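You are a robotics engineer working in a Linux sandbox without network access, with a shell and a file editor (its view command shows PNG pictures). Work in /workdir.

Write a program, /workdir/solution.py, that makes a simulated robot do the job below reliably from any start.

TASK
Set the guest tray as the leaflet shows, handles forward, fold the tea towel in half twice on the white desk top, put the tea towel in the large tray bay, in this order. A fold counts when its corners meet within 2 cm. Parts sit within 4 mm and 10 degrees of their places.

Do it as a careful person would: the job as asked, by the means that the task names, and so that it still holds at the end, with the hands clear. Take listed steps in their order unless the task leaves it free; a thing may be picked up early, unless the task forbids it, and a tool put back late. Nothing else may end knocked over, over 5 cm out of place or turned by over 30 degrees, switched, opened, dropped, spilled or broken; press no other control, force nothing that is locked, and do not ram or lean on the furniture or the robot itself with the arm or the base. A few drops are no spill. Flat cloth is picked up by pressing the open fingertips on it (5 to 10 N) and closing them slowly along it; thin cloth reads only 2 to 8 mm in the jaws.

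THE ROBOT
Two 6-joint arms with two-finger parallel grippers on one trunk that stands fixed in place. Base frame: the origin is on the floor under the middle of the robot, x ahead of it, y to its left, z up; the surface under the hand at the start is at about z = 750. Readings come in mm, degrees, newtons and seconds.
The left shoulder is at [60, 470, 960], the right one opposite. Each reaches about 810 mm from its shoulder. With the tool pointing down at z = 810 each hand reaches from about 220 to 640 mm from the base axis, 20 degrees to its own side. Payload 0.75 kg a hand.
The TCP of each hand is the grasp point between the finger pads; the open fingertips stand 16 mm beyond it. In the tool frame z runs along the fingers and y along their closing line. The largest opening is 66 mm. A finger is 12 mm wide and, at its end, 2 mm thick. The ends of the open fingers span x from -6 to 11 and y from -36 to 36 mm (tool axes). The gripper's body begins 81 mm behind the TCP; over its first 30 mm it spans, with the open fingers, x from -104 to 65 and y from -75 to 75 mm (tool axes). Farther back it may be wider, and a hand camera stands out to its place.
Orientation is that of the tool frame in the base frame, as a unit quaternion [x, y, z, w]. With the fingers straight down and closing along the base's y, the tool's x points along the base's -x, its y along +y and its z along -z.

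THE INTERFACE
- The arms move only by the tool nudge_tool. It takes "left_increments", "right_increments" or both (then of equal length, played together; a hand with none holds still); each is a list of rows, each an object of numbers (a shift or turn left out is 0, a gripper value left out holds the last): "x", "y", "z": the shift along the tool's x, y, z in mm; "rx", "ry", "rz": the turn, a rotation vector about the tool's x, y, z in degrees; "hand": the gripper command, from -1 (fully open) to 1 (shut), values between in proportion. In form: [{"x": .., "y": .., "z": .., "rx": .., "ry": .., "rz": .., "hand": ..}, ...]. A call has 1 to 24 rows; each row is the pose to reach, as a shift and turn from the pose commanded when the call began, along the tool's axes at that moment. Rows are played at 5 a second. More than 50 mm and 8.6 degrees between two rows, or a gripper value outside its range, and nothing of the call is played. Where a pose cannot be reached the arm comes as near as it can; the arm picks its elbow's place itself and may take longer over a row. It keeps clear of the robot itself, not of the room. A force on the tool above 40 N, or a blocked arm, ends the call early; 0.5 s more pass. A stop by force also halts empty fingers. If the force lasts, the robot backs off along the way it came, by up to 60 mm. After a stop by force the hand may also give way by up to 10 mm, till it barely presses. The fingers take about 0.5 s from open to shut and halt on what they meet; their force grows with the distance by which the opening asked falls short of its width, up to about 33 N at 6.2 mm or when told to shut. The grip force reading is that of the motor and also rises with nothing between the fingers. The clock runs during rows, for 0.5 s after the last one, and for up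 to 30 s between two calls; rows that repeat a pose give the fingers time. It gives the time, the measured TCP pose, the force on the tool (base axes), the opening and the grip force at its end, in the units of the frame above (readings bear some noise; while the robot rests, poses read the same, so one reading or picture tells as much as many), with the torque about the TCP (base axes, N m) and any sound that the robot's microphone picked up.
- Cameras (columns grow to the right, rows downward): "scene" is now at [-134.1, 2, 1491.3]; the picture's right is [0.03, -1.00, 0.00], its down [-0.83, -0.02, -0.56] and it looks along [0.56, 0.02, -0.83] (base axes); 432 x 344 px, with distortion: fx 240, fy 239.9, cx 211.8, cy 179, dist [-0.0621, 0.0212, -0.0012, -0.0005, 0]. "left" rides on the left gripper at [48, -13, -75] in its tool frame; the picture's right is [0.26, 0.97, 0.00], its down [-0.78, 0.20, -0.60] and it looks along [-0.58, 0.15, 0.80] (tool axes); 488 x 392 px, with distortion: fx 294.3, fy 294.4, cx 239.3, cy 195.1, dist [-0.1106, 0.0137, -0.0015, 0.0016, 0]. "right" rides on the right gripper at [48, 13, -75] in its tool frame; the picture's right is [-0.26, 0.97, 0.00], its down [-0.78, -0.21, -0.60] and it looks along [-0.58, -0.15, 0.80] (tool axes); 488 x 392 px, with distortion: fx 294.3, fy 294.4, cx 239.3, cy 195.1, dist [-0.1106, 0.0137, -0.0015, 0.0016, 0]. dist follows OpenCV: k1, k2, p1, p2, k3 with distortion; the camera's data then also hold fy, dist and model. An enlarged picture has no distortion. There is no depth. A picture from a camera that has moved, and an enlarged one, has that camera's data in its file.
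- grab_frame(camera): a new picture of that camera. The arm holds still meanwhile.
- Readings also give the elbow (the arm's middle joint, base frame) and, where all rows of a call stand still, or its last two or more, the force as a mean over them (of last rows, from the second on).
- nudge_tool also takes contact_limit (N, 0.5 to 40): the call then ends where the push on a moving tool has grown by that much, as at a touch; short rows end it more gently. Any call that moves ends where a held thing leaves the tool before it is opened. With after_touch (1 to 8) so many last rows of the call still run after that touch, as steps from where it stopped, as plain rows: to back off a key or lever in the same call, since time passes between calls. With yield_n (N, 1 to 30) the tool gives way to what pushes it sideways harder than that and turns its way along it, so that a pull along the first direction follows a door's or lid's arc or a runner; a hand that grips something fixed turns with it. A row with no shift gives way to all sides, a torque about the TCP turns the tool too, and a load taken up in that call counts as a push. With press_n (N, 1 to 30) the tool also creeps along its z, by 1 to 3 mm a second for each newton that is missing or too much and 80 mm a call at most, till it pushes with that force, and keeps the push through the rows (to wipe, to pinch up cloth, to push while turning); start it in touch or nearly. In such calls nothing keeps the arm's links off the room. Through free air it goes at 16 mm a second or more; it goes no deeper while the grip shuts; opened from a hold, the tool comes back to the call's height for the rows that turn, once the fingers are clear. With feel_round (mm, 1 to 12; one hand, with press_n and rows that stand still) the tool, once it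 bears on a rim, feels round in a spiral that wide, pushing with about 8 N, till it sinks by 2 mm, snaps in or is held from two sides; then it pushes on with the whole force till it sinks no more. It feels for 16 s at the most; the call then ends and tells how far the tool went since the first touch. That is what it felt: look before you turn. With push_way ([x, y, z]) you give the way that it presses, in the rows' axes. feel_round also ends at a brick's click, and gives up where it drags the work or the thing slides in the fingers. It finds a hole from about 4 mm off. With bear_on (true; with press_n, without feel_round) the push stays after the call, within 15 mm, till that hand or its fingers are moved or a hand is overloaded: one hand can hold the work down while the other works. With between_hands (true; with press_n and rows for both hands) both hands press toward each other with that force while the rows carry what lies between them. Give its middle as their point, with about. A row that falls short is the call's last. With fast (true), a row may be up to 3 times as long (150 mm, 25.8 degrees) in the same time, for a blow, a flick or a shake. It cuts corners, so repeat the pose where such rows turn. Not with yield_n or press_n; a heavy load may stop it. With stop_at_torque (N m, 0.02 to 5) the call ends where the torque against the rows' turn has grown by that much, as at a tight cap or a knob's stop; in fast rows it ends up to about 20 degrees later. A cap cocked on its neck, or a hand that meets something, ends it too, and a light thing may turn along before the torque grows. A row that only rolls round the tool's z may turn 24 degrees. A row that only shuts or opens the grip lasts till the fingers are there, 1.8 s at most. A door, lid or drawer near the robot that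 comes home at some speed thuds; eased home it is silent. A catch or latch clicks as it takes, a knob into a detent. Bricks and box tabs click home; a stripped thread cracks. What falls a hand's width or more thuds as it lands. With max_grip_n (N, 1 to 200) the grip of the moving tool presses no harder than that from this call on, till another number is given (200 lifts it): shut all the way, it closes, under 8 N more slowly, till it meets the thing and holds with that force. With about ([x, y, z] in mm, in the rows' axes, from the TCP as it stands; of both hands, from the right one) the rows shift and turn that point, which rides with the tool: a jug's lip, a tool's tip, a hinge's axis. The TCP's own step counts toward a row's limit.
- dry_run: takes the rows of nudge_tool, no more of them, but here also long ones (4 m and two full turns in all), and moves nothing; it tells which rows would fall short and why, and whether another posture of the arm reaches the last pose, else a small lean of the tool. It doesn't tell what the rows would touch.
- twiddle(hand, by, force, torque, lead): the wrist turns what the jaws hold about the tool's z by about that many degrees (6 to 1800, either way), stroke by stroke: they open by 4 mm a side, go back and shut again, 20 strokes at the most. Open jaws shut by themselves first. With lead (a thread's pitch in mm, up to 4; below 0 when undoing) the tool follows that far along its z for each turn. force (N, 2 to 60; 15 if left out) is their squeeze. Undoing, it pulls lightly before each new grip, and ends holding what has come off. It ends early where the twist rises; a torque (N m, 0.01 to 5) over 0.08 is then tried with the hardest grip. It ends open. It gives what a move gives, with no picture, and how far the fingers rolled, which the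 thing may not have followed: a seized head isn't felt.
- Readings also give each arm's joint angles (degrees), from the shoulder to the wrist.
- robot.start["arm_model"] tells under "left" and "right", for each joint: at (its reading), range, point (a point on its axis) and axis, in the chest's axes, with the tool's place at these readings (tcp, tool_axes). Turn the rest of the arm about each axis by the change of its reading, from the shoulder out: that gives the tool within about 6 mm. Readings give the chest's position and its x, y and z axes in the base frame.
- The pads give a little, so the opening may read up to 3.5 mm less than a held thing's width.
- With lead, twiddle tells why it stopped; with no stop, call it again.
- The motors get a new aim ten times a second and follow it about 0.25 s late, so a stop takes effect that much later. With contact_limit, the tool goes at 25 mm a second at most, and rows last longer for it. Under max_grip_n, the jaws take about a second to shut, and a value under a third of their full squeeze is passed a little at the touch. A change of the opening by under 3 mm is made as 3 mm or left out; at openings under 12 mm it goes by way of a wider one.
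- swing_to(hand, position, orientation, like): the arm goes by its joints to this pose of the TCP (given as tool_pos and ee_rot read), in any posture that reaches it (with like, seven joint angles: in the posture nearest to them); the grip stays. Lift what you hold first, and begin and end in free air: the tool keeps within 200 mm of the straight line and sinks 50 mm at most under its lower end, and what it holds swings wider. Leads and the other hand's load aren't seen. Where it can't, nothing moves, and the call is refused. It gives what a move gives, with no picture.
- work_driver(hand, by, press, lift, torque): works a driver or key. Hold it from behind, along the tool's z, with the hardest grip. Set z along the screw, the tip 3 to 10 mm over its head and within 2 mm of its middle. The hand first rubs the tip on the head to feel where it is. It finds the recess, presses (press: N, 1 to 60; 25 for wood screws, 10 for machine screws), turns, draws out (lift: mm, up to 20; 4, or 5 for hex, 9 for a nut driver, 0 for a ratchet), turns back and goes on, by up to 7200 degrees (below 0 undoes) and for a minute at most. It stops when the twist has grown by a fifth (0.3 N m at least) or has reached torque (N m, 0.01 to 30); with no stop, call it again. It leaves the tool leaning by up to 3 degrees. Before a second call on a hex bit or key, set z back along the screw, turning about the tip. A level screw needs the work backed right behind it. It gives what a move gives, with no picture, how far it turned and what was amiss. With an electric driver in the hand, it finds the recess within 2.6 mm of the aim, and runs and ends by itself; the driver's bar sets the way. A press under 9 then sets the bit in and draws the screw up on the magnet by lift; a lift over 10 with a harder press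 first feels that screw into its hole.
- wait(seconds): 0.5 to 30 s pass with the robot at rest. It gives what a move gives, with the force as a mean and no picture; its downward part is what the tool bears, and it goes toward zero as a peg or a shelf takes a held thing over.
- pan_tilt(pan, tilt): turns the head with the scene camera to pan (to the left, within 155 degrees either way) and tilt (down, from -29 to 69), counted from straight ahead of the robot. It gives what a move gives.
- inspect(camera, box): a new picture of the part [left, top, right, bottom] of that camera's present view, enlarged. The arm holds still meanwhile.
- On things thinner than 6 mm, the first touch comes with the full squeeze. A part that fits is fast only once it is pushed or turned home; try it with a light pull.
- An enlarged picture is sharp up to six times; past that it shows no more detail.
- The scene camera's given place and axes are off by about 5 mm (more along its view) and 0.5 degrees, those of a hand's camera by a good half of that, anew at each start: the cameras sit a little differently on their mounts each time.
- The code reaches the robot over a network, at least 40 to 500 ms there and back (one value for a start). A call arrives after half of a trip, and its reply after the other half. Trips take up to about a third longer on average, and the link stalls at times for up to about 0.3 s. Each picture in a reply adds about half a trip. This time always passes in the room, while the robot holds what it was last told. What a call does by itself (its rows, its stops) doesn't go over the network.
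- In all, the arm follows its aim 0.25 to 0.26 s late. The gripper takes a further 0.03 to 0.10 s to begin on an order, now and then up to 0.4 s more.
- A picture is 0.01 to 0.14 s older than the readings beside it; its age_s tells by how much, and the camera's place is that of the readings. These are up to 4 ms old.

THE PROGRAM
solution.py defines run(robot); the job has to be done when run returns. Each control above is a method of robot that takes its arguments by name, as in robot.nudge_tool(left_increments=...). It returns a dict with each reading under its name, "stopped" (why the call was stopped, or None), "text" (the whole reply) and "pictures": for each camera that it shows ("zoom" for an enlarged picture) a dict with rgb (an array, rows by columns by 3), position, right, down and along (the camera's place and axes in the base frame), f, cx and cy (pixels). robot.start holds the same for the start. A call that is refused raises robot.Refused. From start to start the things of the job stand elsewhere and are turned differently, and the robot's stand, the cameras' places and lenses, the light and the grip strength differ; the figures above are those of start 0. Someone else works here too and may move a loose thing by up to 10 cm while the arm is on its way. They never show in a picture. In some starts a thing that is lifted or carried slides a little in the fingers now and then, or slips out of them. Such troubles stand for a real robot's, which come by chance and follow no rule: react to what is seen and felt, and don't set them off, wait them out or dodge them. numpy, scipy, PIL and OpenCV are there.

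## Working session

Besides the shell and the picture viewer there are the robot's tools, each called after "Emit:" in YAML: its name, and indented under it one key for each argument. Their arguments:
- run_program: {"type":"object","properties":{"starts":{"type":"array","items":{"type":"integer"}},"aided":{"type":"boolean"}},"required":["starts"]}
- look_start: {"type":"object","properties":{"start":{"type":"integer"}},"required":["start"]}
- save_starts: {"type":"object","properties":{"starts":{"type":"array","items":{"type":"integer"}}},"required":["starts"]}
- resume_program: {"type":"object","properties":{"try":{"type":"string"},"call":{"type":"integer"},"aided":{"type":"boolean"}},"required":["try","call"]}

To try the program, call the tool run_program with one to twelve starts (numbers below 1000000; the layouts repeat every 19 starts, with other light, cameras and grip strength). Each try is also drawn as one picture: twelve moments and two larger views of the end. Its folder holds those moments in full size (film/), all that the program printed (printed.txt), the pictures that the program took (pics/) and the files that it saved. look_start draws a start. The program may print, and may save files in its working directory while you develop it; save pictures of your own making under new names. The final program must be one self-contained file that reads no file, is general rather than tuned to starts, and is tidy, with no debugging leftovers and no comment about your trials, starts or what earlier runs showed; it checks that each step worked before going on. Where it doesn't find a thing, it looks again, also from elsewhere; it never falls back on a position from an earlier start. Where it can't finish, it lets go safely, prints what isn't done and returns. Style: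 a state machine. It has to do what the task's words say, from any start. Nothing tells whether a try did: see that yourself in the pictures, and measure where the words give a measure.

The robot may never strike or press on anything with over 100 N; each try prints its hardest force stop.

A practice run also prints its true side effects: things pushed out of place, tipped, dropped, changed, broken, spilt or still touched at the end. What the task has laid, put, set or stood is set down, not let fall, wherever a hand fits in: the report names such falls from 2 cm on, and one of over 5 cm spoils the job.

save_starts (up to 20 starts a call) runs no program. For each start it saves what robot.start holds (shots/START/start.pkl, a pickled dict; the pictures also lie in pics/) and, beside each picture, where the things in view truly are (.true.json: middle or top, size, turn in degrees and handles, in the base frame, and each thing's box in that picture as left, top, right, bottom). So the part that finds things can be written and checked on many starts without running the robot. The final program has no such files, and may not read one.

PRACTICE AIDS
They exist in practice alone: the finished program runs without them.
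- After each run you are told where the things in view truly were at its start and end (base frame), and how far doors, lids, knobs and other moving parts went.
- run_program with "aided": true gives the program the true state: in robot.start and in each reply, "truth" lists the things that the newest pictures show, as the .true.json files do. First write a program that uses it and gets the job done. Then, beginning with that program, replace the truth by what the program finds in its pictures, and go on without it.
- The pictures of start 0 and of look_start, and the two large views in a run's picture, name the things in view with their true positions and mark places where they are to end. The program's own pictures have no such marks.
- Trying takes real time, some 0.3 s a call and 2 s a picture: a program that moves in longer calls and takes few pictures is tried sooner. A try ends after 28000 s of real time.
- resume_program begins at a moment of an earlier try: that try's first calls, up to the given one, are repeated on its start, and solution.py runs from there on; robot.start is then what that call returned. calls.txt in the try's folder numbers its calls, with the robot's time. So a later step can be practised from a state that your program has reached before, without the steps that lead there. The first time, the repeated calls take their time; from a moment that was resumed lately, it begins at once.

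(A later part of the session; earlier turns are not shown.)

Emit:
run_program:
  starts: [21,24,29,32,34,36,37,35,30,27,31,26]
  aided: true

```text
start 21: the program crashed; ended at 12 s after 5 calls; force stops 0; side effects: none; picture: runs/027_start21/film.png
truly, at the start (base frame, mm): guest tray middle [408.0, 26.0, 760.0], turned -93.0 degrees; red cup holder middle [467.0, -189.0, 776.0], turned -179.0 degrees; small white cup middle [305.0, -298.0, 786.0], turned -89.0 degrees; yellow cup holder middle [303.0, -193.0, 776.0], turned -179.0 degrees; small white cup middle [296.0, -388.0, 780.0], turned -143.0 degrees; green cup holder middle [467.0, -397.0, 770.0], turned -1.0 degrees; small white cup middle [583.0, -402.0, 780.0], turned 150.0 degrees; blue cup holder middle [385.0, -191.0, 776.0], turned -179.0 degrees; small white cup middle [386.0, -290.0, 786.0], turned -3.0 degrees; tea towel middle [519.0, 411.0, 751.0], its own corners [[313.0, 558.0, 752.0], [311.0, 263.0, 751.0], [728.0, 264.0, 754.0], [725.0, 561.0, 752.0]], 99% lying open; white desk top top [507.0, 34.0, 750.0], turned -90.0 degrees; large tray bay top [353.0, 29.0, 755.0], turned -93.0 degrees; cup board middle [424.0, -245.0, 753.0], turned -89.0 degrees; tray leaflet middle [699.0, -60.0, 883.0], turned -90.0 degrees
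truly, at the end (base frame, mm): guest tray middle [408.0, 26.0, 760.0], turned -93.0 degrees; red cup holder middle [467.0, -189.0, 776.0], turned -179.0 degrees; small white cup middle [305.0, -298.0, 786.0], turned -89.0 degrees; yellow cup holder middle [303.0, -193.0, 776.0], turned -179.0 degrees; small white cup middle [296.0, -388.0, 780.0], turned -143.0 degrees; green cup holder middle [467.0, -397.0, 770.0], turned -1.0 degrees; small white cup middle [583.0, -402.0, 780.0], turned 150.0 degrees; blue cup holder middle [385.0, -191.0, 776.0], turned -179.0 degrees; small white cup middle [386.0, -290.0, 786.0], turned -3.0 degrees; tea towel middle [519.0, 411.0, 751.0], its own corners [[313.0, 558.0, 752.0], [311.0, 263.0, 751.0], [728.0, 264.0, 754.0], [725.0, 561.0, 752.0]], 99% lying open; white desk top top [507.0, 34.0, 750.0], turned -90.0 degrees; large tray bay top [353.0, 29.0, 755.0], turned -93.0 degrees; cup board middle [424.0, -245.0, 753.0], turned -89.0 degrees
Traceback (most recent call last):
  File "solution.py", line 1161, in run
    try: main(Rec(robot))
         ~~~~^^^^^^^^^^^^
  File "solution.py", line 1188, in main
    J=Job(robot); J.run(); W=J.world; P=J.parts
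                  ~~~~~^^
  File "solution.py", line 1132, in run
    state = state()
  File "solution.py", line 1074, in survey
    cell.find_rings()
    ~~~~~~~~~~~~~~~^^
  File "solution.py", line 803, in find_rings
    if len(world.learn(picture, world.rings)[0]) < 4:
           ~~~~~~~~~~~^^^^^^^^^^^^^^^^^^^^^^
  File "solution.py", line 1157, in learn
    dbg('   learn',len(LOG)-1,picture.name,len(r[0]),'missed',[str(m) for m in r[1]],'jump',d[:3,3],turn_vector(d),'jit',np.round(abs(self.x[self.jitter]/JITTER_SPREAD).max(),1)); return r
    ~~~^^^^^^^^^^^^^^^^^^^^^^^^^^^^^^^^^^^^^^^^^^^^^^^^^^^^^^^^^^^^^^^^^^^^^^^^^^^^^^^^^^^^^^^^^^^^^^^^^^^^^^^^^^^^^^^^^^^^^^^^^^^^^^^^^^^^^^^^^^^^^^^^^^^^^^^^^^^^^^^^^^^^^^^^^^^
  File "solution.py", line 1152, in dbg
    def dbg(*a): print(*a,file=DBG,flush=True)
                 ~~~~~^^^^^^^^^^^^^^^^^^^^^^^^
TypeError: print() got an unexpected keyword argument 'file'

During handling of the above exception, another exception occurred:

Traceback (most recent call last):
  File "solution.py", line 1163, in run
    pickle.dump(LOG, open('log.pkl', 'wb')); print('real', round(time.time() - t), 'cpu', round(time.process_time()))
                                             ~~~~~^^^^^^^^^^^^^^^^^^^^^^^^^^^^^^^^^^^^^^^^^^^^^^^^^^^^^^^^^^^^^^^^^^^
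  File "solution.py", line 1186, in print
    def print(*a): dbg('TROUBLE',len(LOG)-1,*a); _print(*[str(v)[:110] for v in a])
                   ~~~^^^^^^^^^^^^^^^^^^^^^^^^^
  File "solution.py", line 1152, in dbg
    def dbg(*a): print(*a,file=DBG,flush=True)
                 ~~~~~^^^^^^^^^^^^^^^^^^^^^^^^
TypeError: print() got an unexpected keyword argument 'file'

start 24: the program crashed; ended at 10 s after 4 calls; force stops 0; side effects: none; picture: runs/027_start24/film.png
truly, at the start (base frame, mm): guest tray middle [409.0, 30.0, 760.0], turned -94.0 degrees; red cup holder middle [458.0, -195.0, 776.0], turned 180.0 degrees; small white cup middle [396.0, -416.0, 780.0], turned 88.0 degrees; yellow cup holder middle [294.0, -195.0, 776.0], turned 180.0 degrees; small white cup middle [377.0, -239.0, 786.0], turned -73.0 degrees; green cup holder middle [540.0, -195.0, 776.0], turned 180.0 degrees; small white cup middle [539.0, -286.0, 786.0], turned -11.0 degrees; blue cup holder middle [487.0, -430.0, 770.0], turned -19.0 degrees; small white cup middle [675.0, -388.0, 780.0], turned 112.0 degrees; tea towel middle [488.0, 351.0, 751.0], its own corners [[265.0, 469.0, 752.0], [300.0, 178.0, 756.0], [714.0, 232.0, 754.0], [672.0, 526.0, 752.0]], 99% lying open; white desk top top [507.0, 34.0, 750.0], turned -90.0 degrees; large tray bay top [355.0, 34.0, 755.0], turned -94.0 degrees; cup board middle [414.0, -250.0, 753.0], turned -90.0 degrees; tray leaflet middle [699.0, -60.0, 883.0], turned -90.0 degrees
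truly, at the end (base frame, mm): guest tray middle [409.0, 30.0, 760.0], turned -94.0 degrees; red cup holder middle [458.0, -195.0, 776.0], turned 180.0 degrees; small white cup middle [396.0, -416.0, 780.0], turned 88.0 degrees; yellow cup holder middle [294.0, -195.0, 776.0], turned 180.0 degrees; small white cup middle [377.0, -239.0, 786.0], turned -73.0 degrees; green cup holder middle [540.0, -195.0, 776.0], turned 180.0 degrees; small white cup middle [539.0, -286.0, 786.0], turned -11.0 degrees; blue cup holder middle [487.0, -430.0, 770.0], turned -19.0 degrees; small white cup middle [675.0, -388.0, 780.0], turned 112.0 degrees; tea towel middle [488.0, 351.0, 751.0], its own corners [[265.0, 469.0, 752.0], [300.0, 178.0, 756.0], [714.0, 232.0, 754.0], [672.0, 526.0, 752.0]], 99% lying open; white desk top top [507.0, 34.0, 750.0], turned -90.0 degrees; large tray bay top [355.0, 34.0, 755.0], turned -94.0 degrees; cup board middle [414.0, -250.0, 753.0], turned -90.0 degrees
Traceback (most recent call last):
  File "solution.py", line 1161, in run
    try: main(Rec(robot))
         ~~~~^^^^^^^^^^^^
  File "solution.py", line 1188, in main
    J=Job(robot); J.run(); W=J.world; P=J.parts
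                  ~~~~~^^
  File "solution.py", line 1132, in run
    state = state()
  File "solution.py", line 1074, in survey
    cell.find_rings()
    ~~~~~~~~~~~~~~~^^
  File "solution.py", line 803, in find_rings
    if len(world.learn(picture, world.rings)[0]) < 4:
           ~~~~~~~~~~~^^^^^^^^^^^^^^^^^^^^^^
  File "solution.py", line 1157, in learn
    dbg('   learn',len(LOG)-1,picture.name,len(r[0]),'missed',[str(m) for m in r[1]],'jump',d[:3,3],turn_vector(d),'jit',np.round(abs(self.x[self.jitter]/JITTER_SPREAD).max(),1)); return r
    ~~~^^^^^^^^^^^^^^^^^^^^^^^^^^^^^^^^^^^^^^^^^^^^^^^^^^^^^^^^^^^^^^^^^^^^^^^^^^^^^^^^^^^^^^^^^^^^^^^^^^^^^^^^^^^^^^^^^^^^^^^^^^^^^^^^^^^^^^^^^^^^^^^^^^^^^^^^^^^^^^^^^^^^^^^^^^^
  File "solution.py", line 1152, in dbg
    def dbg(*a): print(*a,file=DBG,flush=True)
                 ~~~~~^^^^^^^^^^^^^^^^^^^^^^^^
TypeError: print() got an unexpected keyword argument 'file'

During handling of the above exception, another exception occurred:

Traceback (most recent call last):
  File "solution.py", line 1163, in run
    pickle.dump(LOG, open('log.pkl', 'wb')); print('real', round(time.time() - t), 'cpu', round(time.process_time()))
                                             ~~~~~^^^^^^^^^^^^^^^^^^^^^^^^^^^^^^^^^^^^^^^^^^^^^^^^^^^^^^^^^^^^^^^^^^^
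  File "solution.py", line 1186, in print
    def print(*a): dbg('TROUBLE',len(LOG)-1,*a); _print(*[str(v)[:110] for v in a])
                   ~~~^^^^^^^^^^^^^^^^^^^^^^^^^
  File "solution.py", line 1152, in dbg
    def dbg(*a): print(*a,file=DBG,flush=True)
                 ~~~~~^^^^^^^^^^^^^^^^^^^^^^^^
TypeError: print() got an unexpected keyword argument 'file'

start 29: the program crashed; ended at 10 s after 4 calls; force stops 0; side effects: none; picture: runs/027_start29/film.png
truly, at the start (base frame, mm): guest tray middle [395.0, 26.0, 760.0], turned -92.0 degrees; red cup holder middle [443.0, -190.0, 776.0], turned -178.0 degrees; small white cup middle [452.0, -410.0, 780.0], turned 20.0 degrees; yellow cup holder middle [280.0, -195.0, 776.0], turned -178.0 degrees; small white cup middle [318.0, -336.0, 786.0], turned -35.0 degrees; green cup holder middle [525.0, -188.0, 776.0], turned -178.0 degrees; small white cup middle [414.0, -286.0, 786.0], turned 117.0 degrees; blue cup holder middle [362.0, -193.0, 776.0], turned -178.0 degrees; small white cup middle [599.0, -389.0, 780.0], turned 2.0 degrees; tea towel middle [518.0, 359.0, 751.0], its own corners [[303.0, 492.0, 752.0], [320.0, 198.0, 751.0], [736.0, 225.0, 754.0], [714.0, 522.0, 752.0]], 99% lying open; white desk top top [507.0, 34.0, 750.0], turned -90.0 degrees; large tray bay top [341.0, 27.0, 755.0], turned -92.0 degrees; cup board middle [401.0, -246.0, 753.0], turned -88.0 degrees; tray leaflet middle [704.0, -74.0, 883.0], turned -89.0 degrees
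truly, at the end (base frame, mm): guest tray middle [395.0, 26.0, 760.0], turned -92.0 degrees; red cup holder middle [443.0, -190.0, 776.0], turned -178.0 degrees; small white cup middle [452.0, -410.0, 780.0], turned 20.0 degrees; yellow cup holder middle [280.0, -195.0, 776.0], turned -178.0 degrees; small white cup middle [318.0, -336.0, 786.0], turned -35.0 degrees; green cup holder middle [525.0, -188.0, 776.0], turned -178.0 degrees; small white cup middle [414.0, -286.0, 786.0], turned 117.0 degrees; blue cup holder middle [362.0, -193.0, 776.0], turned -178.0 degrees; small white cup middle [599.0, -389.0, 780.0], turned 2.0 degrees; tea towel middle [518.0, 359.0, 751.0], its own corners [[303.0, 492.0, 752.0], [320.0, 198.0, 751.0], [736.0, 225.0, 754.0], [714.0, 522.0, 752.0]], 99% lying open; white desk top top [507.0, 34.0, 750.0], turned -90.0 degrees; large tray bay top [341.0, 27.0, 755.0], turned -92.0 degrees; cup board middle [401.0, -246.0, 753.0], turned -88.0 degrees
Traceback (most recent call last):
  File "solution.py", line 1161, in run
    try: main(Rec(robot))
         ~~~~^^^^^^^^^^^^
  File "solution.py", line 1188, in main
    J=Job(robot); J.run(); W=J.world; P=J.parts
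                  ~~~~~^^
  File "solution.py", line 1132, in run
    state = state()
  File "solution.py", line 1074, in survey
    cell.find_rings()
    ~~~~~~~~~~~~~~~^^
  File "solution.py", line 803, in find_rings
    if len(world.learn(picture, world.rings)[0]) < 4:
           ~~~~~~~~~~~^^^^^^^^^^^^^^^^^^^^^^
  File "solution.py", line 1157, in learn
    dbg('   learn',len(LOG)-1,picture.name,len(r[0]),'missed',[str(m) for m in r[1]],'jump',d[:3,3],turn_vector(d),'jit',np.round(abs(self.x[self.jitter]/JITTER_SPREAD).max(),1)); return r
    ~~~^^^^^^^^^^^^^^^^^^^^^^^^^^^^^^^^^^^^^^^^^^^^^^^^^^^^^^^^^^^^^^^^^^^^^^^^^^^^^^^^^^^^^^^^^^^^^^^^^^^^^^^^^^^^^^^^^^^^^^^^^^^^^^^^^^^^^^^^^^^^^^^^^^^^^^^^^^^^^^^^^^^^^^^^^^^
  File "solution.py", line 1152, in dbg
    def dbg(*a): print(*a,file=DBG,flush=True)
                 ~~~~~^^^^^^^^^^^^^^^^^^^^^^^^
TypeError: print() got an unexpected keyword argument 'file'

During handling of the above exception, another exception occurred:

Traceback (most recent call last):
  File "solution.py", line 1163, in run
    pickle.dump(LOG, open('log.pkl', 'wb')); print('real', round(time.time() - t), 'cpu', round(time.process_time()))
                                             ~~~~~^^^^^^^^^^^^^^^^^^^^^^^^^^^^^^^^^^^^^^^^^^^^^^^^^^^^^^^^^^^^^^^^^^^
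  File "solution.py", line 1186, in print
    def print(*a): dbg('TROUBLE',len(LOG)-1,*a); _print(*[str(v)[:110] for v in a])
                   ~~~^^^^^^^^^^^^^^^^^^^^^^^^^
  File "solution.py", line 1152, in dbg
    def dbg(*a): print(*a,file=DBG,flush=True)
                 ~~~~~^^^^^^^^^^^^^^^^^^^^^^^^
TypeError: print() got an unexpected keyword argument 'file'

start 32: the program crashed; ended at 12 s after 4 calls; force stops 0; side effects: none; picture: runs/027_start32/film.png
truly, at the start (base frame, mm): guest tray middle [413.0, 27.0, 760.0], turned -92.0 degrees; red cup holder middle [458.0, -195.0, 776.0], turned -180.0 degrees; small white cup middle [294.0, -300.0, 786.0], turned -90.0 degrees; yellow cup holder middle [294.0, -195.0, 776.0], turned -180.0 degrees; small white cup middle [324.0, -408.0, 780.0], turned -148.0 degrees; green cup holder middle [540.0, -195.0, 776.0], turned -180.0 degrees; small white cup middle [458.0, -300.0, 786.0], turned -90.0 degrees; blue cup holder middle [376.0, -195.0, 776.0], turned -180.0 degrees; small white cup middle [636.0, -386.0, 780.0], turned -70.0 degrees; tea towel middle [498.0, 432.0, 751.0], its own corners [[302.0, 592.0, 752.0], [281.0, 298.0, 751.0], [697.0, 272.0, 754.0], [713.0, 568.0, 752.0]], 99% lying open; white desk top top [507.0, 35.0, 750.0], turned -90.0 degrees; large tray bay top [359.0, 30.0, 755.0], turned -92.0 degrees; cup board middle [414.0, -250.0, 753.0], turned -90.0 degrees; tray leaflet middle [699.0, -60.0, 883.0], turned -90.0 degrees
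truly, at the end (base frame, mm): guest tray middle [413.0, 27.0, 760.0], turned -92.0 degrees; red cup holder middle [458.0, -195.0, 776.0], turned -180.0 degrees; small white cup middle [294.0, -300.0, 786.0], turned -90.0 degrees; yellow cup holder middle [294.0, -195.0, 776.0], turned -180.0 degrees; small white cup middle [324.0, -408.0, 780.0], turned -148.0 degrees; green cup holder middle [540.0, -195.0, 776.0], turned -180.0 degrees; small white cup middle [458.0, -300.0, 786.0], turned -90.0 degrees; blue cup holder middle [376.0, -195.0, 776.0], turned -180.0 degrees; small white cup middle [636.0, -386.0, 780.0], turned -70.0 degrees; tea towel middle [498.0, 432.0, 751.0], its own corners [[302.0, 592.0, 752.0], [281.0, 298.0, 751.0], [697.0, 272.0, 754.0], [713.0, 568.0, 752.0]], 99% lying open; white desk top top [507.0, 35.0, 750.0], turned -90.0 degrees; large tray bay top [359.0, 30.0, 755.0], turned -92.0 degrees; cup board middle [414.0, -250.0, 753.0], turned -90.0 degrees
Traceback (most recent call last):
  File "solution.py", line 1161, in run
    try: main(Rec(robot))
         ~~~~^^^^^^^^^^^^
  File "solution.py", line 1188, in main
    J=Job(robot); J.run(); W=J.world; P=J.parts
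                  ~~~~~^^
  File "solution.py", line 1132, in run
    state = state()
  File "solution.py", line 1074, in survey
    cell.find_rings()
    ~~~~~~~~~~~~~~~^^
  File "solution.py", line 803, in find_rings
    if len(world.learn(picture, world.rings)[0]) < 4:
           ~~~~~~~~~~~^^^^^^^^^^^^^^^^^^^^^^
  File "solution.py", line 1157, in learn
    dbg('   learn',len(LOG)-1,picture.name,len(r[0]),'missed',[str(m) for m in r[1]],'jump',d[:3,3],turn_vector(d),'jit',np.round(abs(self.x[self.jitter]/JITTER_SPREAD).max(),1)); return r
    ~~~^^^^^^^^^^^^^^^^^^^^^^^^^^^^^^^^^^^^^^^^^^^^^^^^^^^^^^^^^^^^^^^^^^^^^^^^^^^^^^^^^^^^^^^^^^^^^^^^^^^^^^^^^^^^^^^^^^^^^^^^^^^^^^^^^^^^^^^^^^^^^^^^^^^^^^^^^^^^^^^^^^^^^^^^^^^
  File "solution.py", line 1152, in dbg
    def dbg(*a): print(*a,file=DBG,flush=True)
                 ~~~~~^^^^^^^^^^^^^^^^^^^^^^^^
TypeError: print() got an unexpected keyword argument 'file'

During handling of the above exception, another exception occurred:

Traceback (most recent call last):
  File "solution.py", line 1163, in run
    pickle.dump(LOG, open('log.pkl', 'wb')); print('real', round(time.time() - t), 'cpu', round(time.process_time()))
                                             ~~~~~^^^^^^^^^^^^^^^^^^^^^^^^^^^^^^^^^^^^^^^^^^^^^^^^^^^^^^^^^^^^^^^^^^^
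  File "solution.py", line 1186, in print
    def print(*a): dbg('TROUBLE',len(LOG)-1,*a); _print(*[str(v)[:110] for v in a])
                   ~~~^^^^^^^^^^^^^^^^^^^^^^^^^
  File "solution.py", line 1152, in dbg
    def dbg(*a): print(*a,file=DBG,flush=True)
                 ~~~~~^^^^^^^^^^^^^^^^^^^^^^^^
TypeError: print() got an unexpected keyword argument 'file'

start 34: the program crashed; ended at 9 s after 4 calls; force stops 0; side effects: none; picture: runs/027_start34/film.png
truly, at the start (base frame, mm): guest tray middle [403.0, 18.0, 760.0], turned -89.0 degrees; red cup holder middle [458.0, -195.0, 776.0], turned 180.0 degrees; small white cup middle [485.0, -422.0, 780.0], turned -79.0 degrees; yellow cup holder middle [294.0, -195.0, 776.0], turned 180.0 degrees; small white cup middle [355.0, -329.0, 786.0], turned 89.0 degrees; green cup holder middle [540.0, -195.0, 776.0], turned 180.0 degrees; small white cup middle [458.0, -300.0, 786.0], turned -90.0 degrees; blue cup holder middle [376.0, -195.0, 776.0], turned 180.0 degrees; small white cup middle [540.0, -300.0, 786.0], turned -90.0 degrees; tea towel middle [546.0, 355.0, 751.0], its own corners [[322.0, 473.0, 752.0], [360.0, 180.0, 751.0], [773.0, 237.0, 754.0], [729.0, 531.0, 752.0]], 99% lying open; white desk top top [507.0, 34.0, 750.0], turned -90.0 degrees; large tray bay top [348.0, 17.0, 755.0], turned -89.0 degrees; cup board middle [414.0, -250.0, 753.0], turned -90.0 degrees
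truly, at the end (base frame, mm): guest tray middle [403.0, 18.0, 760.0], turned -89.0 degrees; red cup holder middle [458.0, -195.0, 776.0], turned 180.0 degrees; small white cup middle [485.0, -422.0, 780.0], turned -79.0 degrees; yellow cup holder middle [294.0, -195.0, 776.0], turned 180.0 degrees; small white cup middle [355.0, -329.0, 786.0], turned 89.0 degrees; green cup holder middle [540.0, -195.0, 776.0], turned 180.0 degrees; small white cup middle [458.0, -300.0, 786.0], turned -90.0 degrees; blue cup holder middle [376.0, -195.0, 776.0], turned 180.0 degrees; small white cup middle [540.0, -300.0, 786.0], turned -90.0 degrees; tea towel middle [546.0, 355.0, 751.0], its own corners [[322.0, 473.0, 752.0], [360.0, 180.0, 751.0], [773.0, 237.0, 754.0], [729.0, 531.0, 752.0]], 99% lying open; white desk top top [507.0, 34.0, 750.0], turned -90.0 degrees; large tray bay top [348.0, 17.0, 755.0], turned -89.0 degrees; cup board middle [414.0, -250.0, 753.0], turned -90.0 degrees
Traceback (most recent call last):
  File "solution.py", line 1161, in run
    try: main(Rec(robot))
         ~~~~^^^^^^^^^^^^
  File "solution.py", line 1188, in main
    J=Job(robot); J.run(); W=J.world; P=J.parts
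                  ~~~~~^^
  File "solution.py", line 1132, in run
    state = state()
  File "solution.py", line 1074, in survey
    cell.find_rings()
    ~~~~~~~~~~~~~~~^^
  File "solution.py", line 803, in find_rings
    if len(world.learn(picture, world.rings)[0]) < 4:
           ~~~~~~~~~~~^^^^^^^^^^^^^^^^^^^^^^
  File "solution.py", line 1157, in learn
    dbg('   learn',len(LOG)-1,picture.name,len(r[0]),'missed',[str(m) for m in r[1]],'jump',d[:3,3],turn_vector(d),'jit',np.round(abs(self.x[self.jitter]/JITTER_SPREAD).max(),1)); return r
    ~~~^^^^^^^^^^^^^^^^^^^^^^^^^^^^^^^^^^^^^^^^^^^^^^^^^^^^^^^^^^^^^^^^^^^^^^^^^^^^^^^^^^^^^^^^^^^^^^^^^^^^^^^^^^^^^^^^^^^^^^^^^^^^^^^^^^^^^^^^^^^^^^^^^^^^^^^^^^^^^^^^^^^^^^^^^^^
  File "solution.py", line 1152, in dbg
    def dbg(*a): print(*a,file=DBG,flush=True)
                 ~~~~~^^^^^^^^^^^^^^^^^^^^^^^^
TypeError: print() got an unexpected keyword argument 'file'

During handling of the above exception, another exception occurred:

Traceback (most recent call last):
  File "solution.py", line 1163, in run
    pickle.dump(LOG, open('log.pkl', 'wb')); print('real', round(time.time() - t), 'cpu', round(time.process_time()))
                                             ~~~~~^^^^^^^^^^^^^^^^^^^^^^^^^^^^^^^^^^^^^^^^^^^^^^^^^^^^^^^^^^^^^^^^^^^
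  File "solution.py", line 1186, in print
    def print(*a): dbg('TROUBLE',len(LOG)-1,*a); _print(*[str(v)[:110] for v in a])
                   ~~~^^^^^^^^^^^^^^^^^^^^^^^^^
  File "solution.py", line 1152, in dbg
    def dbg(*a): print(*a,file=DBG,flush=True)
                 ~~~~~^^^^^^^^^^^^^^^^^^^^^^^^
TypeError: print() got an unexpected keyword argument 'file'

start 36: the program crashed; ended at 10 s after 4 calls; force stops 0; side effects: none; picture: runs/027_start36/film.png
truly, at the start (base frame, mm): guest tray middle [405.0, 37.0, 760.0], turned -94.0 degrees; red cup holder middle [441.0, -184.0, 776.0], turned -178.0 degrees; small white cup middle [385.0, -290.0, 786.0], turned -7.0 degrees; yellow cup holder middle [277.0, -191.0, 776.0], turned -178.0 degrees; small white cup middle [396.0, -394.0, 780.0], turned -8.0 degrees; green cup holder middle [523.0, -180.0, 776.0], turned -178.0 degrees; small white cup middle [481.0, -280.0, 786.0], turned -4.0 degrees; blue cup holder middle [359.0, -188.0, 776.0], turned -178.0 degrees; small white cup middle [672.0, -338.0, 780.0], turned -37.0 degrees; tea towel middle [497.0, 448.0, 751.0], its own corners [[296.0, 602.0, 752.0], [284.0, 307.0, 751.0], [701.0, 294.0, 754.0], [708.0, 591.0, 752.0]], 99% lying open; white desk top top [507.0, 34.0, 750.0], turned -90.0 degrees; large tray bay top [350.0, 41.0, 755.0], turned -94.0 degrees; cup board middle [399.0, -241.0, 753.0], turned -88.0 degrees; tray leaflet middle [696.0, -52.0, 883.0], turned -89.0 degrees
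truly, at the end (base frame, mm): guest tray middle [405.0, 37.0, 760.0], turned -94.0 degrees; red cup holder middle [441.0, -184.0, 776.0], turned -178.0 degrees; small white cup middle [385.0, -290.0, 786.0], turned -7.0 degrees; yellow cup holder middle [277.0, -191.0, 776.0], turned -178.0 degrees; small white cup middle [396.0, -394.0, 780.0], turned -8.0 degrees; green cup holder middle [523.0, -180.0, 776.0], turned -178.0 degrees; small white cup middle [481.0, -280.0, 786.0], turned -4.0 degrees; blue cup holder middle [359.0, -188.0, 776.0], turned -178.0 degrees; small white cup middle [672.0, -338.0, 780.0], turned -37.0 degrees; tea towel middle [497.0, 448.0, 751.0], its own corners [[296.0, 602.0, 752.0], [284.0, 307.0, 751.0], [701.0, 294.0, 754.0], [708.0, 591.0, 752.0]], 99% lying open; white desk top top [507.0, 34.0, 750.0], turned -90.0 degrees; large tray bay top [350.0, 41.0, 755.0], turned -94.0 degrees; cup board middle [399.0, -241.0, 753.0], turned -88.0 degrees
Traceback (most recent call last):
  File "solution.py", line 1161, in run
    try: main(Rec(robot))
         ~~~~^^^^^^^^^^^^
  File "solution.py", line 1188, in main
    J=Job(robot); J.run(); W=J.world; P=J.parts
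                  ~~~~~^^
  File "solution.py", line 1132, in run
    state = state()
  File "solution.py", line 1074, in survey
    cell.find_rings()
    ~~~~~~~~~~~~~~~^^
  File "solution.py", line 803, in find_rings
    if len(world.learn(picture, world.rings)[0]) < 4:
           ~~~~~~~~~~~^^^^^^^^^^^^^^^^^^^^^^
  File "solution.py", line 1157, in learn
    dbg('   learn',len(LOG)-1,picture.name,len(r[0]),'missed',[str(m) for m in r[1]],'jump',d[:3,3],turn_vector(d),'jit',np.round(abs(self.x[self.jitter]/JITTER_SPREAD).max(),1)); return r
    ~~~^^^^^^^^^^^^^^^^^^^^^^^^^^^^^^^^^^^^^^^^^^^^^^^^^^^^^^^^^^^^^^^^^^^^^^^^^^^^^^^^^^^^^^^^^^^^^^^^^^^^^^^^^^^^^^^^^^^^^^^^^^^^^^^^^^^^^^^^^^^^^^^^^^^^^^^^^^^^^^^^^^^^^^^^^^^
  File "solution.py", line 1152, in dbg
    def dbg(*a): print(*a,file=DBG,flush=True)
                 ~~~~~^^^^^^^^^^^^^^^^^^^^^^^^
TypeError: print() got an unexpected keyword argument 'file'

During handling of the above exception, another exception occurred:

Traceback (most recent call last):
  File "solution.py", line 1163, in run
    pickle.dump(LOG, open('log.pkl', 'wb')); print('real', round(time.time() - t), 'cpu', round(time.process_time()))
                                             ~~~~~^^^^^^^^^^^^^^^^^^^^^^^^^^^^^^^^^^^^^^^^^^^^^^^^^^^^^^^^^^^^^^^^^^^
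  File "solution.py", line 1186, in print
    def print(*a): dbg('TROUBLE',len(LOG)-1,*a); _print(*[str(v)[:110] for v in a])
                   ~~~^^^^^^^^^^^^^^^^^^^^^^^^^
  File "solution.py", line 1152, in dbg
    def dbg(*a): print(*a,file=DBG,flush=True)
                 ~~~~~^^^^^^^^^^^^^^^^^^^^^^^^
TypeError: print() got an unexpected keyword argument 'file'

start 37: the program crashed; ended at 11 s after 4 calls; force stops 0; side effects: none; picture: runs/027_start37/film.png
truly, at the start (base frame, mm): guest tray middle [406.0, 33.0, 760.0], turned -89.0 degrees; red cup holder middle [474.0, -191.0, 776.0], turned -31.0 degrees; small white cup middle [341.0, -314.0, 786.0], turned 82.0 degrees; yellow cup holder middle [294.0, -195.0, 776.0], turned 180.0 degrees; small white cup middle [402.0, -420.0, 780.0], turned -105.0 degrees; green cup holder middle [506.0, -434.0, 770.0], turned 142.0 degrees; small white cup middle [458.0, -300.0, 786.0], turned -90.0 degrees; blue cup holder middle [376.0, -195.0, 776.0], turned 180.0 degrees; small white cup middle [540.0, -300.0, 786.0], turned -90.0 degrees; tea towel middle [474.0, 395.0, 751.0], its own corners [[293.0, 572.0, 752.0], [245.0, 281.0, 751.0], [657.0, 217.0, 754.0], [701.0, 511.0, 752.0]], 99% lying open; white desk top top [507.0, 35.0, 750.0], turned -90.0 degrees; large tray bay top [352.0, 32.0, 755.0], turned -89.0 degrees; cup board middle [414.0, -250.0, 753.0], turned -90.0 degrees; tray leaflet middle [691.0, -55.0, 883.0], turned -90.0 degrees
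truly, at the end (base frame, mm): guest tray middle [406.0, 33.0, 760.0], turned -89.0 degrees; red cup holder middle [474.0, -191.0, 776.0], turned -31.0 degrees; small white cup middle [341.0, -314.0, 786.0], turned 82.0 degrees; yellow cup holder middle [294.0, -195.0, 776.0], turned 180.0 degrees; small white cup middle [402.0, -420.0, 780.0], turned -105.0 degrees; green cup holder middle [506.0, -434.0, 770.0], turned 142.0 degrees; small white cup middle [458.0, -300.0, 786.0], turned -90.0 degrees; blue cup holder middle [376.0, -195.0, 776.0], turned 180.0 degrees; small white cup middle [540.0, -300.0, 786.0], turned -90.0 degrees; tea towel middle [474.0, 395.0, 751.0], its own corners [[293.0, 572.0, 752.0], [245.0, 281.0, 751.0], [657.0, 217.0, 754.0], [701.0, 511.0, 752.0]], 99% lying open; white desk top top [507.0, 35.0, 750.0], turned -90.0 degrees; large tray bay top [352.0, 32.0, 755.0], turned -89.0 degrees; cup board middle [414.0, -250.0, 753.0], turned -90.0 degrees
Traceback (most recent call last):
  File "solution.py", line 1161, in run
    try: main(Rec(robot))
         ~~~~^^^^^^^^^^^^
  File "solution.py", line 1188, in main
    J=Job(robot); J.run(); W=J.world; P=J.parts
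                  ~~~~~^^
  File "solution.py", line 1132, in run
    state = state()
  File "solution.py", line 1074, in survey
    cell.find_rings()
    ~~~~~~~~~~~~~~~^^
  File "solution.py", line 803, in find_rings
    if len(world.learn(picture, world.rings)[0]) < 4:
           ~~~~~~~~~~~^^^^^^^^^^^^^^^^^^^^^^
  File "solution.py", line 1157, in learn
    dbg('   learn',len(LOG)-1,picture.name,len(r[0]),'missed',[str(m) for m in r[1]],'jump',d[:3,3],turn_vector(d),'jit',np.round(abs(self.x[self.jitter]/JITTER_SPREAD).max(),1)); return r
    ~~~^^^^^^^^^^^^^^^^^^^^^^^^^^^^^^^^^^^^^^^^^^^^^^^^^^^^^^^^^^^^^^^^^^^^^^^^^^^^^^^^^^^^^^^^^^^^^^^^^^^^^^^^^^^^^^^^^^^^^^^^^^^^^^^^^^^^^^^^^^^^^^^^^^^^^^^^^^^^^^^^^^^^^^^^^^^
  File "solution.py", line 1152, in dbg
    def dbg(*a): print(*a,file=DBG,flush=True)
                 ~~~~~^^^^^^^^^^^^^^^^^^^^^^^^
TypeError: print() got an unexpected keyword argument 'file'

During handling of the above exception, another exception occurred:

Traceback (most recent call last):
  File "solution.py", line 1163, in run
    pickle.dump(LOG, open('log.pkl', 'wb')); print('real', round(time.time() - t), 'cpu', round(time.process_time()))
                                             ~~~~~^^^^^^^^^^^^^^^^^^^^^^^^^^^^^^^^^^^^^^^^^^^^^^^^^^^^^^^^^^^^^^^^^^^
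  File "solution.py", line 1186, in print
    def print(*a): dbg('TROUBLE',len(LOG)-1,*a); _print(*[str(v)[:110] for v in a])
                   ~~~^^^^^^^^^^^^^^^^^^^^^^^^^
  File "solution.py", line 1152, in dbg
    def dbg(*a): print(*a,file=DBG,flush=True)
                 ~~~~~^^^^^^^^^^^^^^^^^^^^^^^^
TypeError: print() got an unexpected keyword argument 'file'

start 35: the program crashed; ended at 10 s after 4 calls; force stops 0; side effects: none; picture: runs/027_start35/film.png
truly, at the start (base frame, mm): guest tray middle [394.0, 37.0, 760.0], turned -90.0 degrees; red cup holder middle [450.0, -182.0, 776.0], turned -178.0 degrees; small white cup middle [364.0, -291.0, 786.0], turned 1.0 degrees; yellow cup holder middle [286.0, -187.0, 776.0], turned -178.0 degrees; small white cup middle [495.0, -402.0, 780.0], turned -77.0 degrees; green cup holder middle [532.0, -180.0, 776.0], turned -178.0 degrees; small white cup middle [453.0, -287.0, 786.0], turned -88.0 degrees; blue cup holder middle [368.0, -185.0, 776.0], turned -178.0 degrees; small white cup middle [546.0, -315.0, 786.0], turned 8.0 degrees; tea towel middle [457.0, 408.0, 751.0], its own corners [[224.0, 506.0, 752.0], [286.0, 218.0, 751.0], [693.0, 310.0, 754.0], [625.0, 599.0, 752.0]], 99% lying open; white desk top top [507.0, 34.0, 750.0], turned -90.0 degrees; large tray bay top [339.0, 37.0, 755.0], turned -90.0 degrees; cup board middle [407.0, -238.0, 753.0], turned -88.0 degrees; tray leaflet middle [693.0, -42.0, 883.0], turned -88.0 degrees
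truly, at the end (base frame, mm): guest tray middle [394.0, 37.0, 760.0], turned -90.0 degrees; red cup holder middle [450.0, -182.0, 776.0], turned -178.0 degrees; small white cup middle [364.0, -291.0, 786.0], turned 1.0 degrees; yellow cup holder middle [286.0, -187.0, 776.0], turned -178.0 degrees; small white cup middle [495.0, -402.0, 780.0], turned -77.0 degrees; green cup holder middle [532.0, -180.0, 776.0], turned -178.0 degrees; small white cup middle [453.0, -287.0, 786.0], turned -88.0 degrees; blue cup holder middle [368.0, -185.0, 776.0], turned -178.0 degrees; small white cup middle [546.0, -315.0, 786.0], turned 8.0 degrees; tea towel middle [457.0, 408.0, 751.0], its own corners [[224.0, 506.0, 752.0], [286.0, 218.0, 751.0], [693.0, 310.0, 754.0], [625.0, 599.0, 752.0]], 99% lying open; white desk top top [507.0, 34.0, 750.0], turned -90.0 degrees; large tray bay top [339.0, 37.0, 755.0], turned -90.0 degrees; cup board middle [407.0, -238.0, 753.0], turned -88.0 degrees
Traceback (most recent call last):
  File "solution.py", line 1161, in run
    try: main(Rec(robot))
         ~~~~^^^^^^^^^^^^
  File "solution.py", line 1188, in main
    J=Job(robot); J.run(); W=J.world; P=J.parts
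                  ~~~~~^^
  File "solution.py", line 1132, in run
    state = state()
  File "solution.py", line 1074, in survey
    cell.find_rings()
    ~~~~~~~~~~~~~~~^^
  File "solution.py", line 803, in find_rings
    if len(world.learn(picture, world.rings)[0]) < 4:
           ~~~~~~~~~~~^^^^^^^^^^^^^^^^^^^^^^
  File "solution.py", line 1157, in learn
    dbg('   learn',len(LOG)-1,picture.name,len(r[0]),'missed',[str(m) for m in r[1]],'jump',d[:3,3],turn_vector(d),'jit',np.round(abs(self.x[self.jitter]/JITTER_SPREAD).max(),1)); return r
    ~~~^^^^^^^^^^^^^^^^^^^^^^^^^^^^^^^^^^^^^^^^^^^^^^^^^^^^^^^^^^^^^^^^^^^^^^^^^^^^^^^^^^^^^^^^^^^^^^^^^^^^^^^^^^^^^^^^^^^^^^^^^^^^^^^^^^^^^^^^^^^^^^^^^^^^^^^^^^^^^^^^^^^^^^^^^^^
  File "solution.py", line 1152, in dbg
    def dbg(*a): print(*a,file=DBG,flush=True)
                 ~~~~~^^^^^^^^^^^^^^^^^^^^^^^^
TypeError: print() got an unexpected keyword argument 'file'

During handling of the above exception, another exception occurred:

Traceback (most recent call last):
  File "solution.py", line 1163, in run
    pickle.dump(LOG, open('log.pkl', 'wb')); print('real', round(time.time() - t), 'cpu', round(time.process_time()))
                                             ~~~~~^^^^^^^^^^^^^^^^^^^^^^^^^^^^^^^^^^^^^^^^^^^^^^^^^^^^^^^^^^^^^^^^^^^
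  File "solution.py", line 1186, in print
    def print(*a): dbg('TROUBLE',len(LOG)-1,*a); _print(*[str(v)[:110] for v in a])
                   ~~~^^^^^^^^^^^^^^^^^^^^^^^^^
  File "solution.py", line 1152, in dbg
    def dbg(*a): print(*a,file=DBG,flush=True)
                 ~~~~~^^^^^^^^^^^^^^^^^^^^^^^^
TypeError: print() got an unexpected keyword argument 'file'

start 30: the program crashed; ended at 10 s after 4 calls; force stops 0; side effects: none; picture: runs/027_start30/film.png
truly, at the start (base frame, mm): guest tray middle [399.0, 32.0, 760.0], turned -87.0 degrees; red cup holder middle [445.0, -179.0, 776.0], turned 179.0 degrees; small white cup middle [317.0, -272.0, 786.0], turned -57.0 degrees; yellow cup holder middle [281.0, -178.0, 776.0], turned 179.0 degrees; small white cup middle [348.0, -384.0, 780.0], turned 157.0 degrees; green cup holder middle [523.0, -247.0, 776.0], turned 7.0 degrees; small white cup middle [444.0, -284.0, 786.0], turned -91.0 degrees; blue cup holder middle [363.0, -179.0, 776.0], turned 179.0 degrees; small white cup middle [526.0, -342.0, 783.0], turned 169.0 degrees; tea towel middle [525.0, 413.0, 751.0], its own corners [[300.0, 528.0, 752.0], [340.0, 236.0, 751.0], [753.0, 298.0, 754.0], [707.0, 591.0, 752.0]], 99% lying open; white desk top top [507.0, 34.0, 750.0], turned -90.0 degrees; large tray bay top [345.0, 29.0, 755.0], turned -87.0 degrees; cup board middle [401.0, -234.0, 753.0], turned -91.0 degrees; tray leaflet middle [702.0, -35.0, 883.0], turned -88.0 degrees
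truly, at the end (base frame, mm): guest tray middle [399.0, 32.0, 760.0], turned -87.0 degrees; red cup holder middle [445.0, -179.0, 776.0], turned 179.0 degrees; small white cup middle [317.0, -272.0, 786.0], turned -57.0 degrees; yellow cup holder middle [281.0, -178.0, 776.0], turned 179.0 degrees; small white cup middle [348.0, -384.0, 780.0], turned 157.0 degrees; green cup holder middle [523.0, -247.0, 776.0], turned 7.0 degrees; small white cup middle [444.0, -284.0, 786.0], turned -91.0 degrees; blue cup holder middle [363.0, -179.0, 776.0], turned 179.0 degrees; small white cup middle [526.0, -342.0, 783.0], turned 169.0 degrees; tea towel middle [525.0, 413.0, 751.0], its own corners [[300.0, 528.0, 752.0], [340.0, 236.0, 751.0], [753.0, 298.0, 754.0], [707.0, 591.0, 752.0]], 99% lying open; white desk top top [507.0, 34.0, 750.0], turned -90.0 degrees; large tray bay top [345.0, 29.0, 755.0], turned -87.0 degrees; cup board middle [401.0, -234.0, 753.0], turned -91.0 degrees
Traceback (most recent call last):
  File "solution.py", line 1161, in run
    try: main(Rec(robot))
         ~~~~^^^^^^^^^^^^
  File "solution.py", line 1188, in main
    J=Job(robot); J.run(); W=J.world; P=J.parts
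                  ~~~~~^^
  File "solution.py", line 1132, in run
    state = state()
  File "solution.py", line 1074, in survey
    cell.find_rings()
    ~~~~~~~~~~~~~~~^^
  File "solution.py", line 803, in find_rings
    if len(world.learn(picture, world.rings)[0]) < 4:
           ~~~~~~~~~~~^^^^^^^^^^^^^^^^^^^^^^
  File "solution.py", line 1157, in learn
    dbg('   learn',len(LOG)-1,picture.name,len(r[0]),'missed',[str(m) for m in r[1]],'jump',d[:3,3],turn_vector(d),'jit',np.round(abs(self.x[self.jitter]/JITTER_SPREAD).max(),1)); return r
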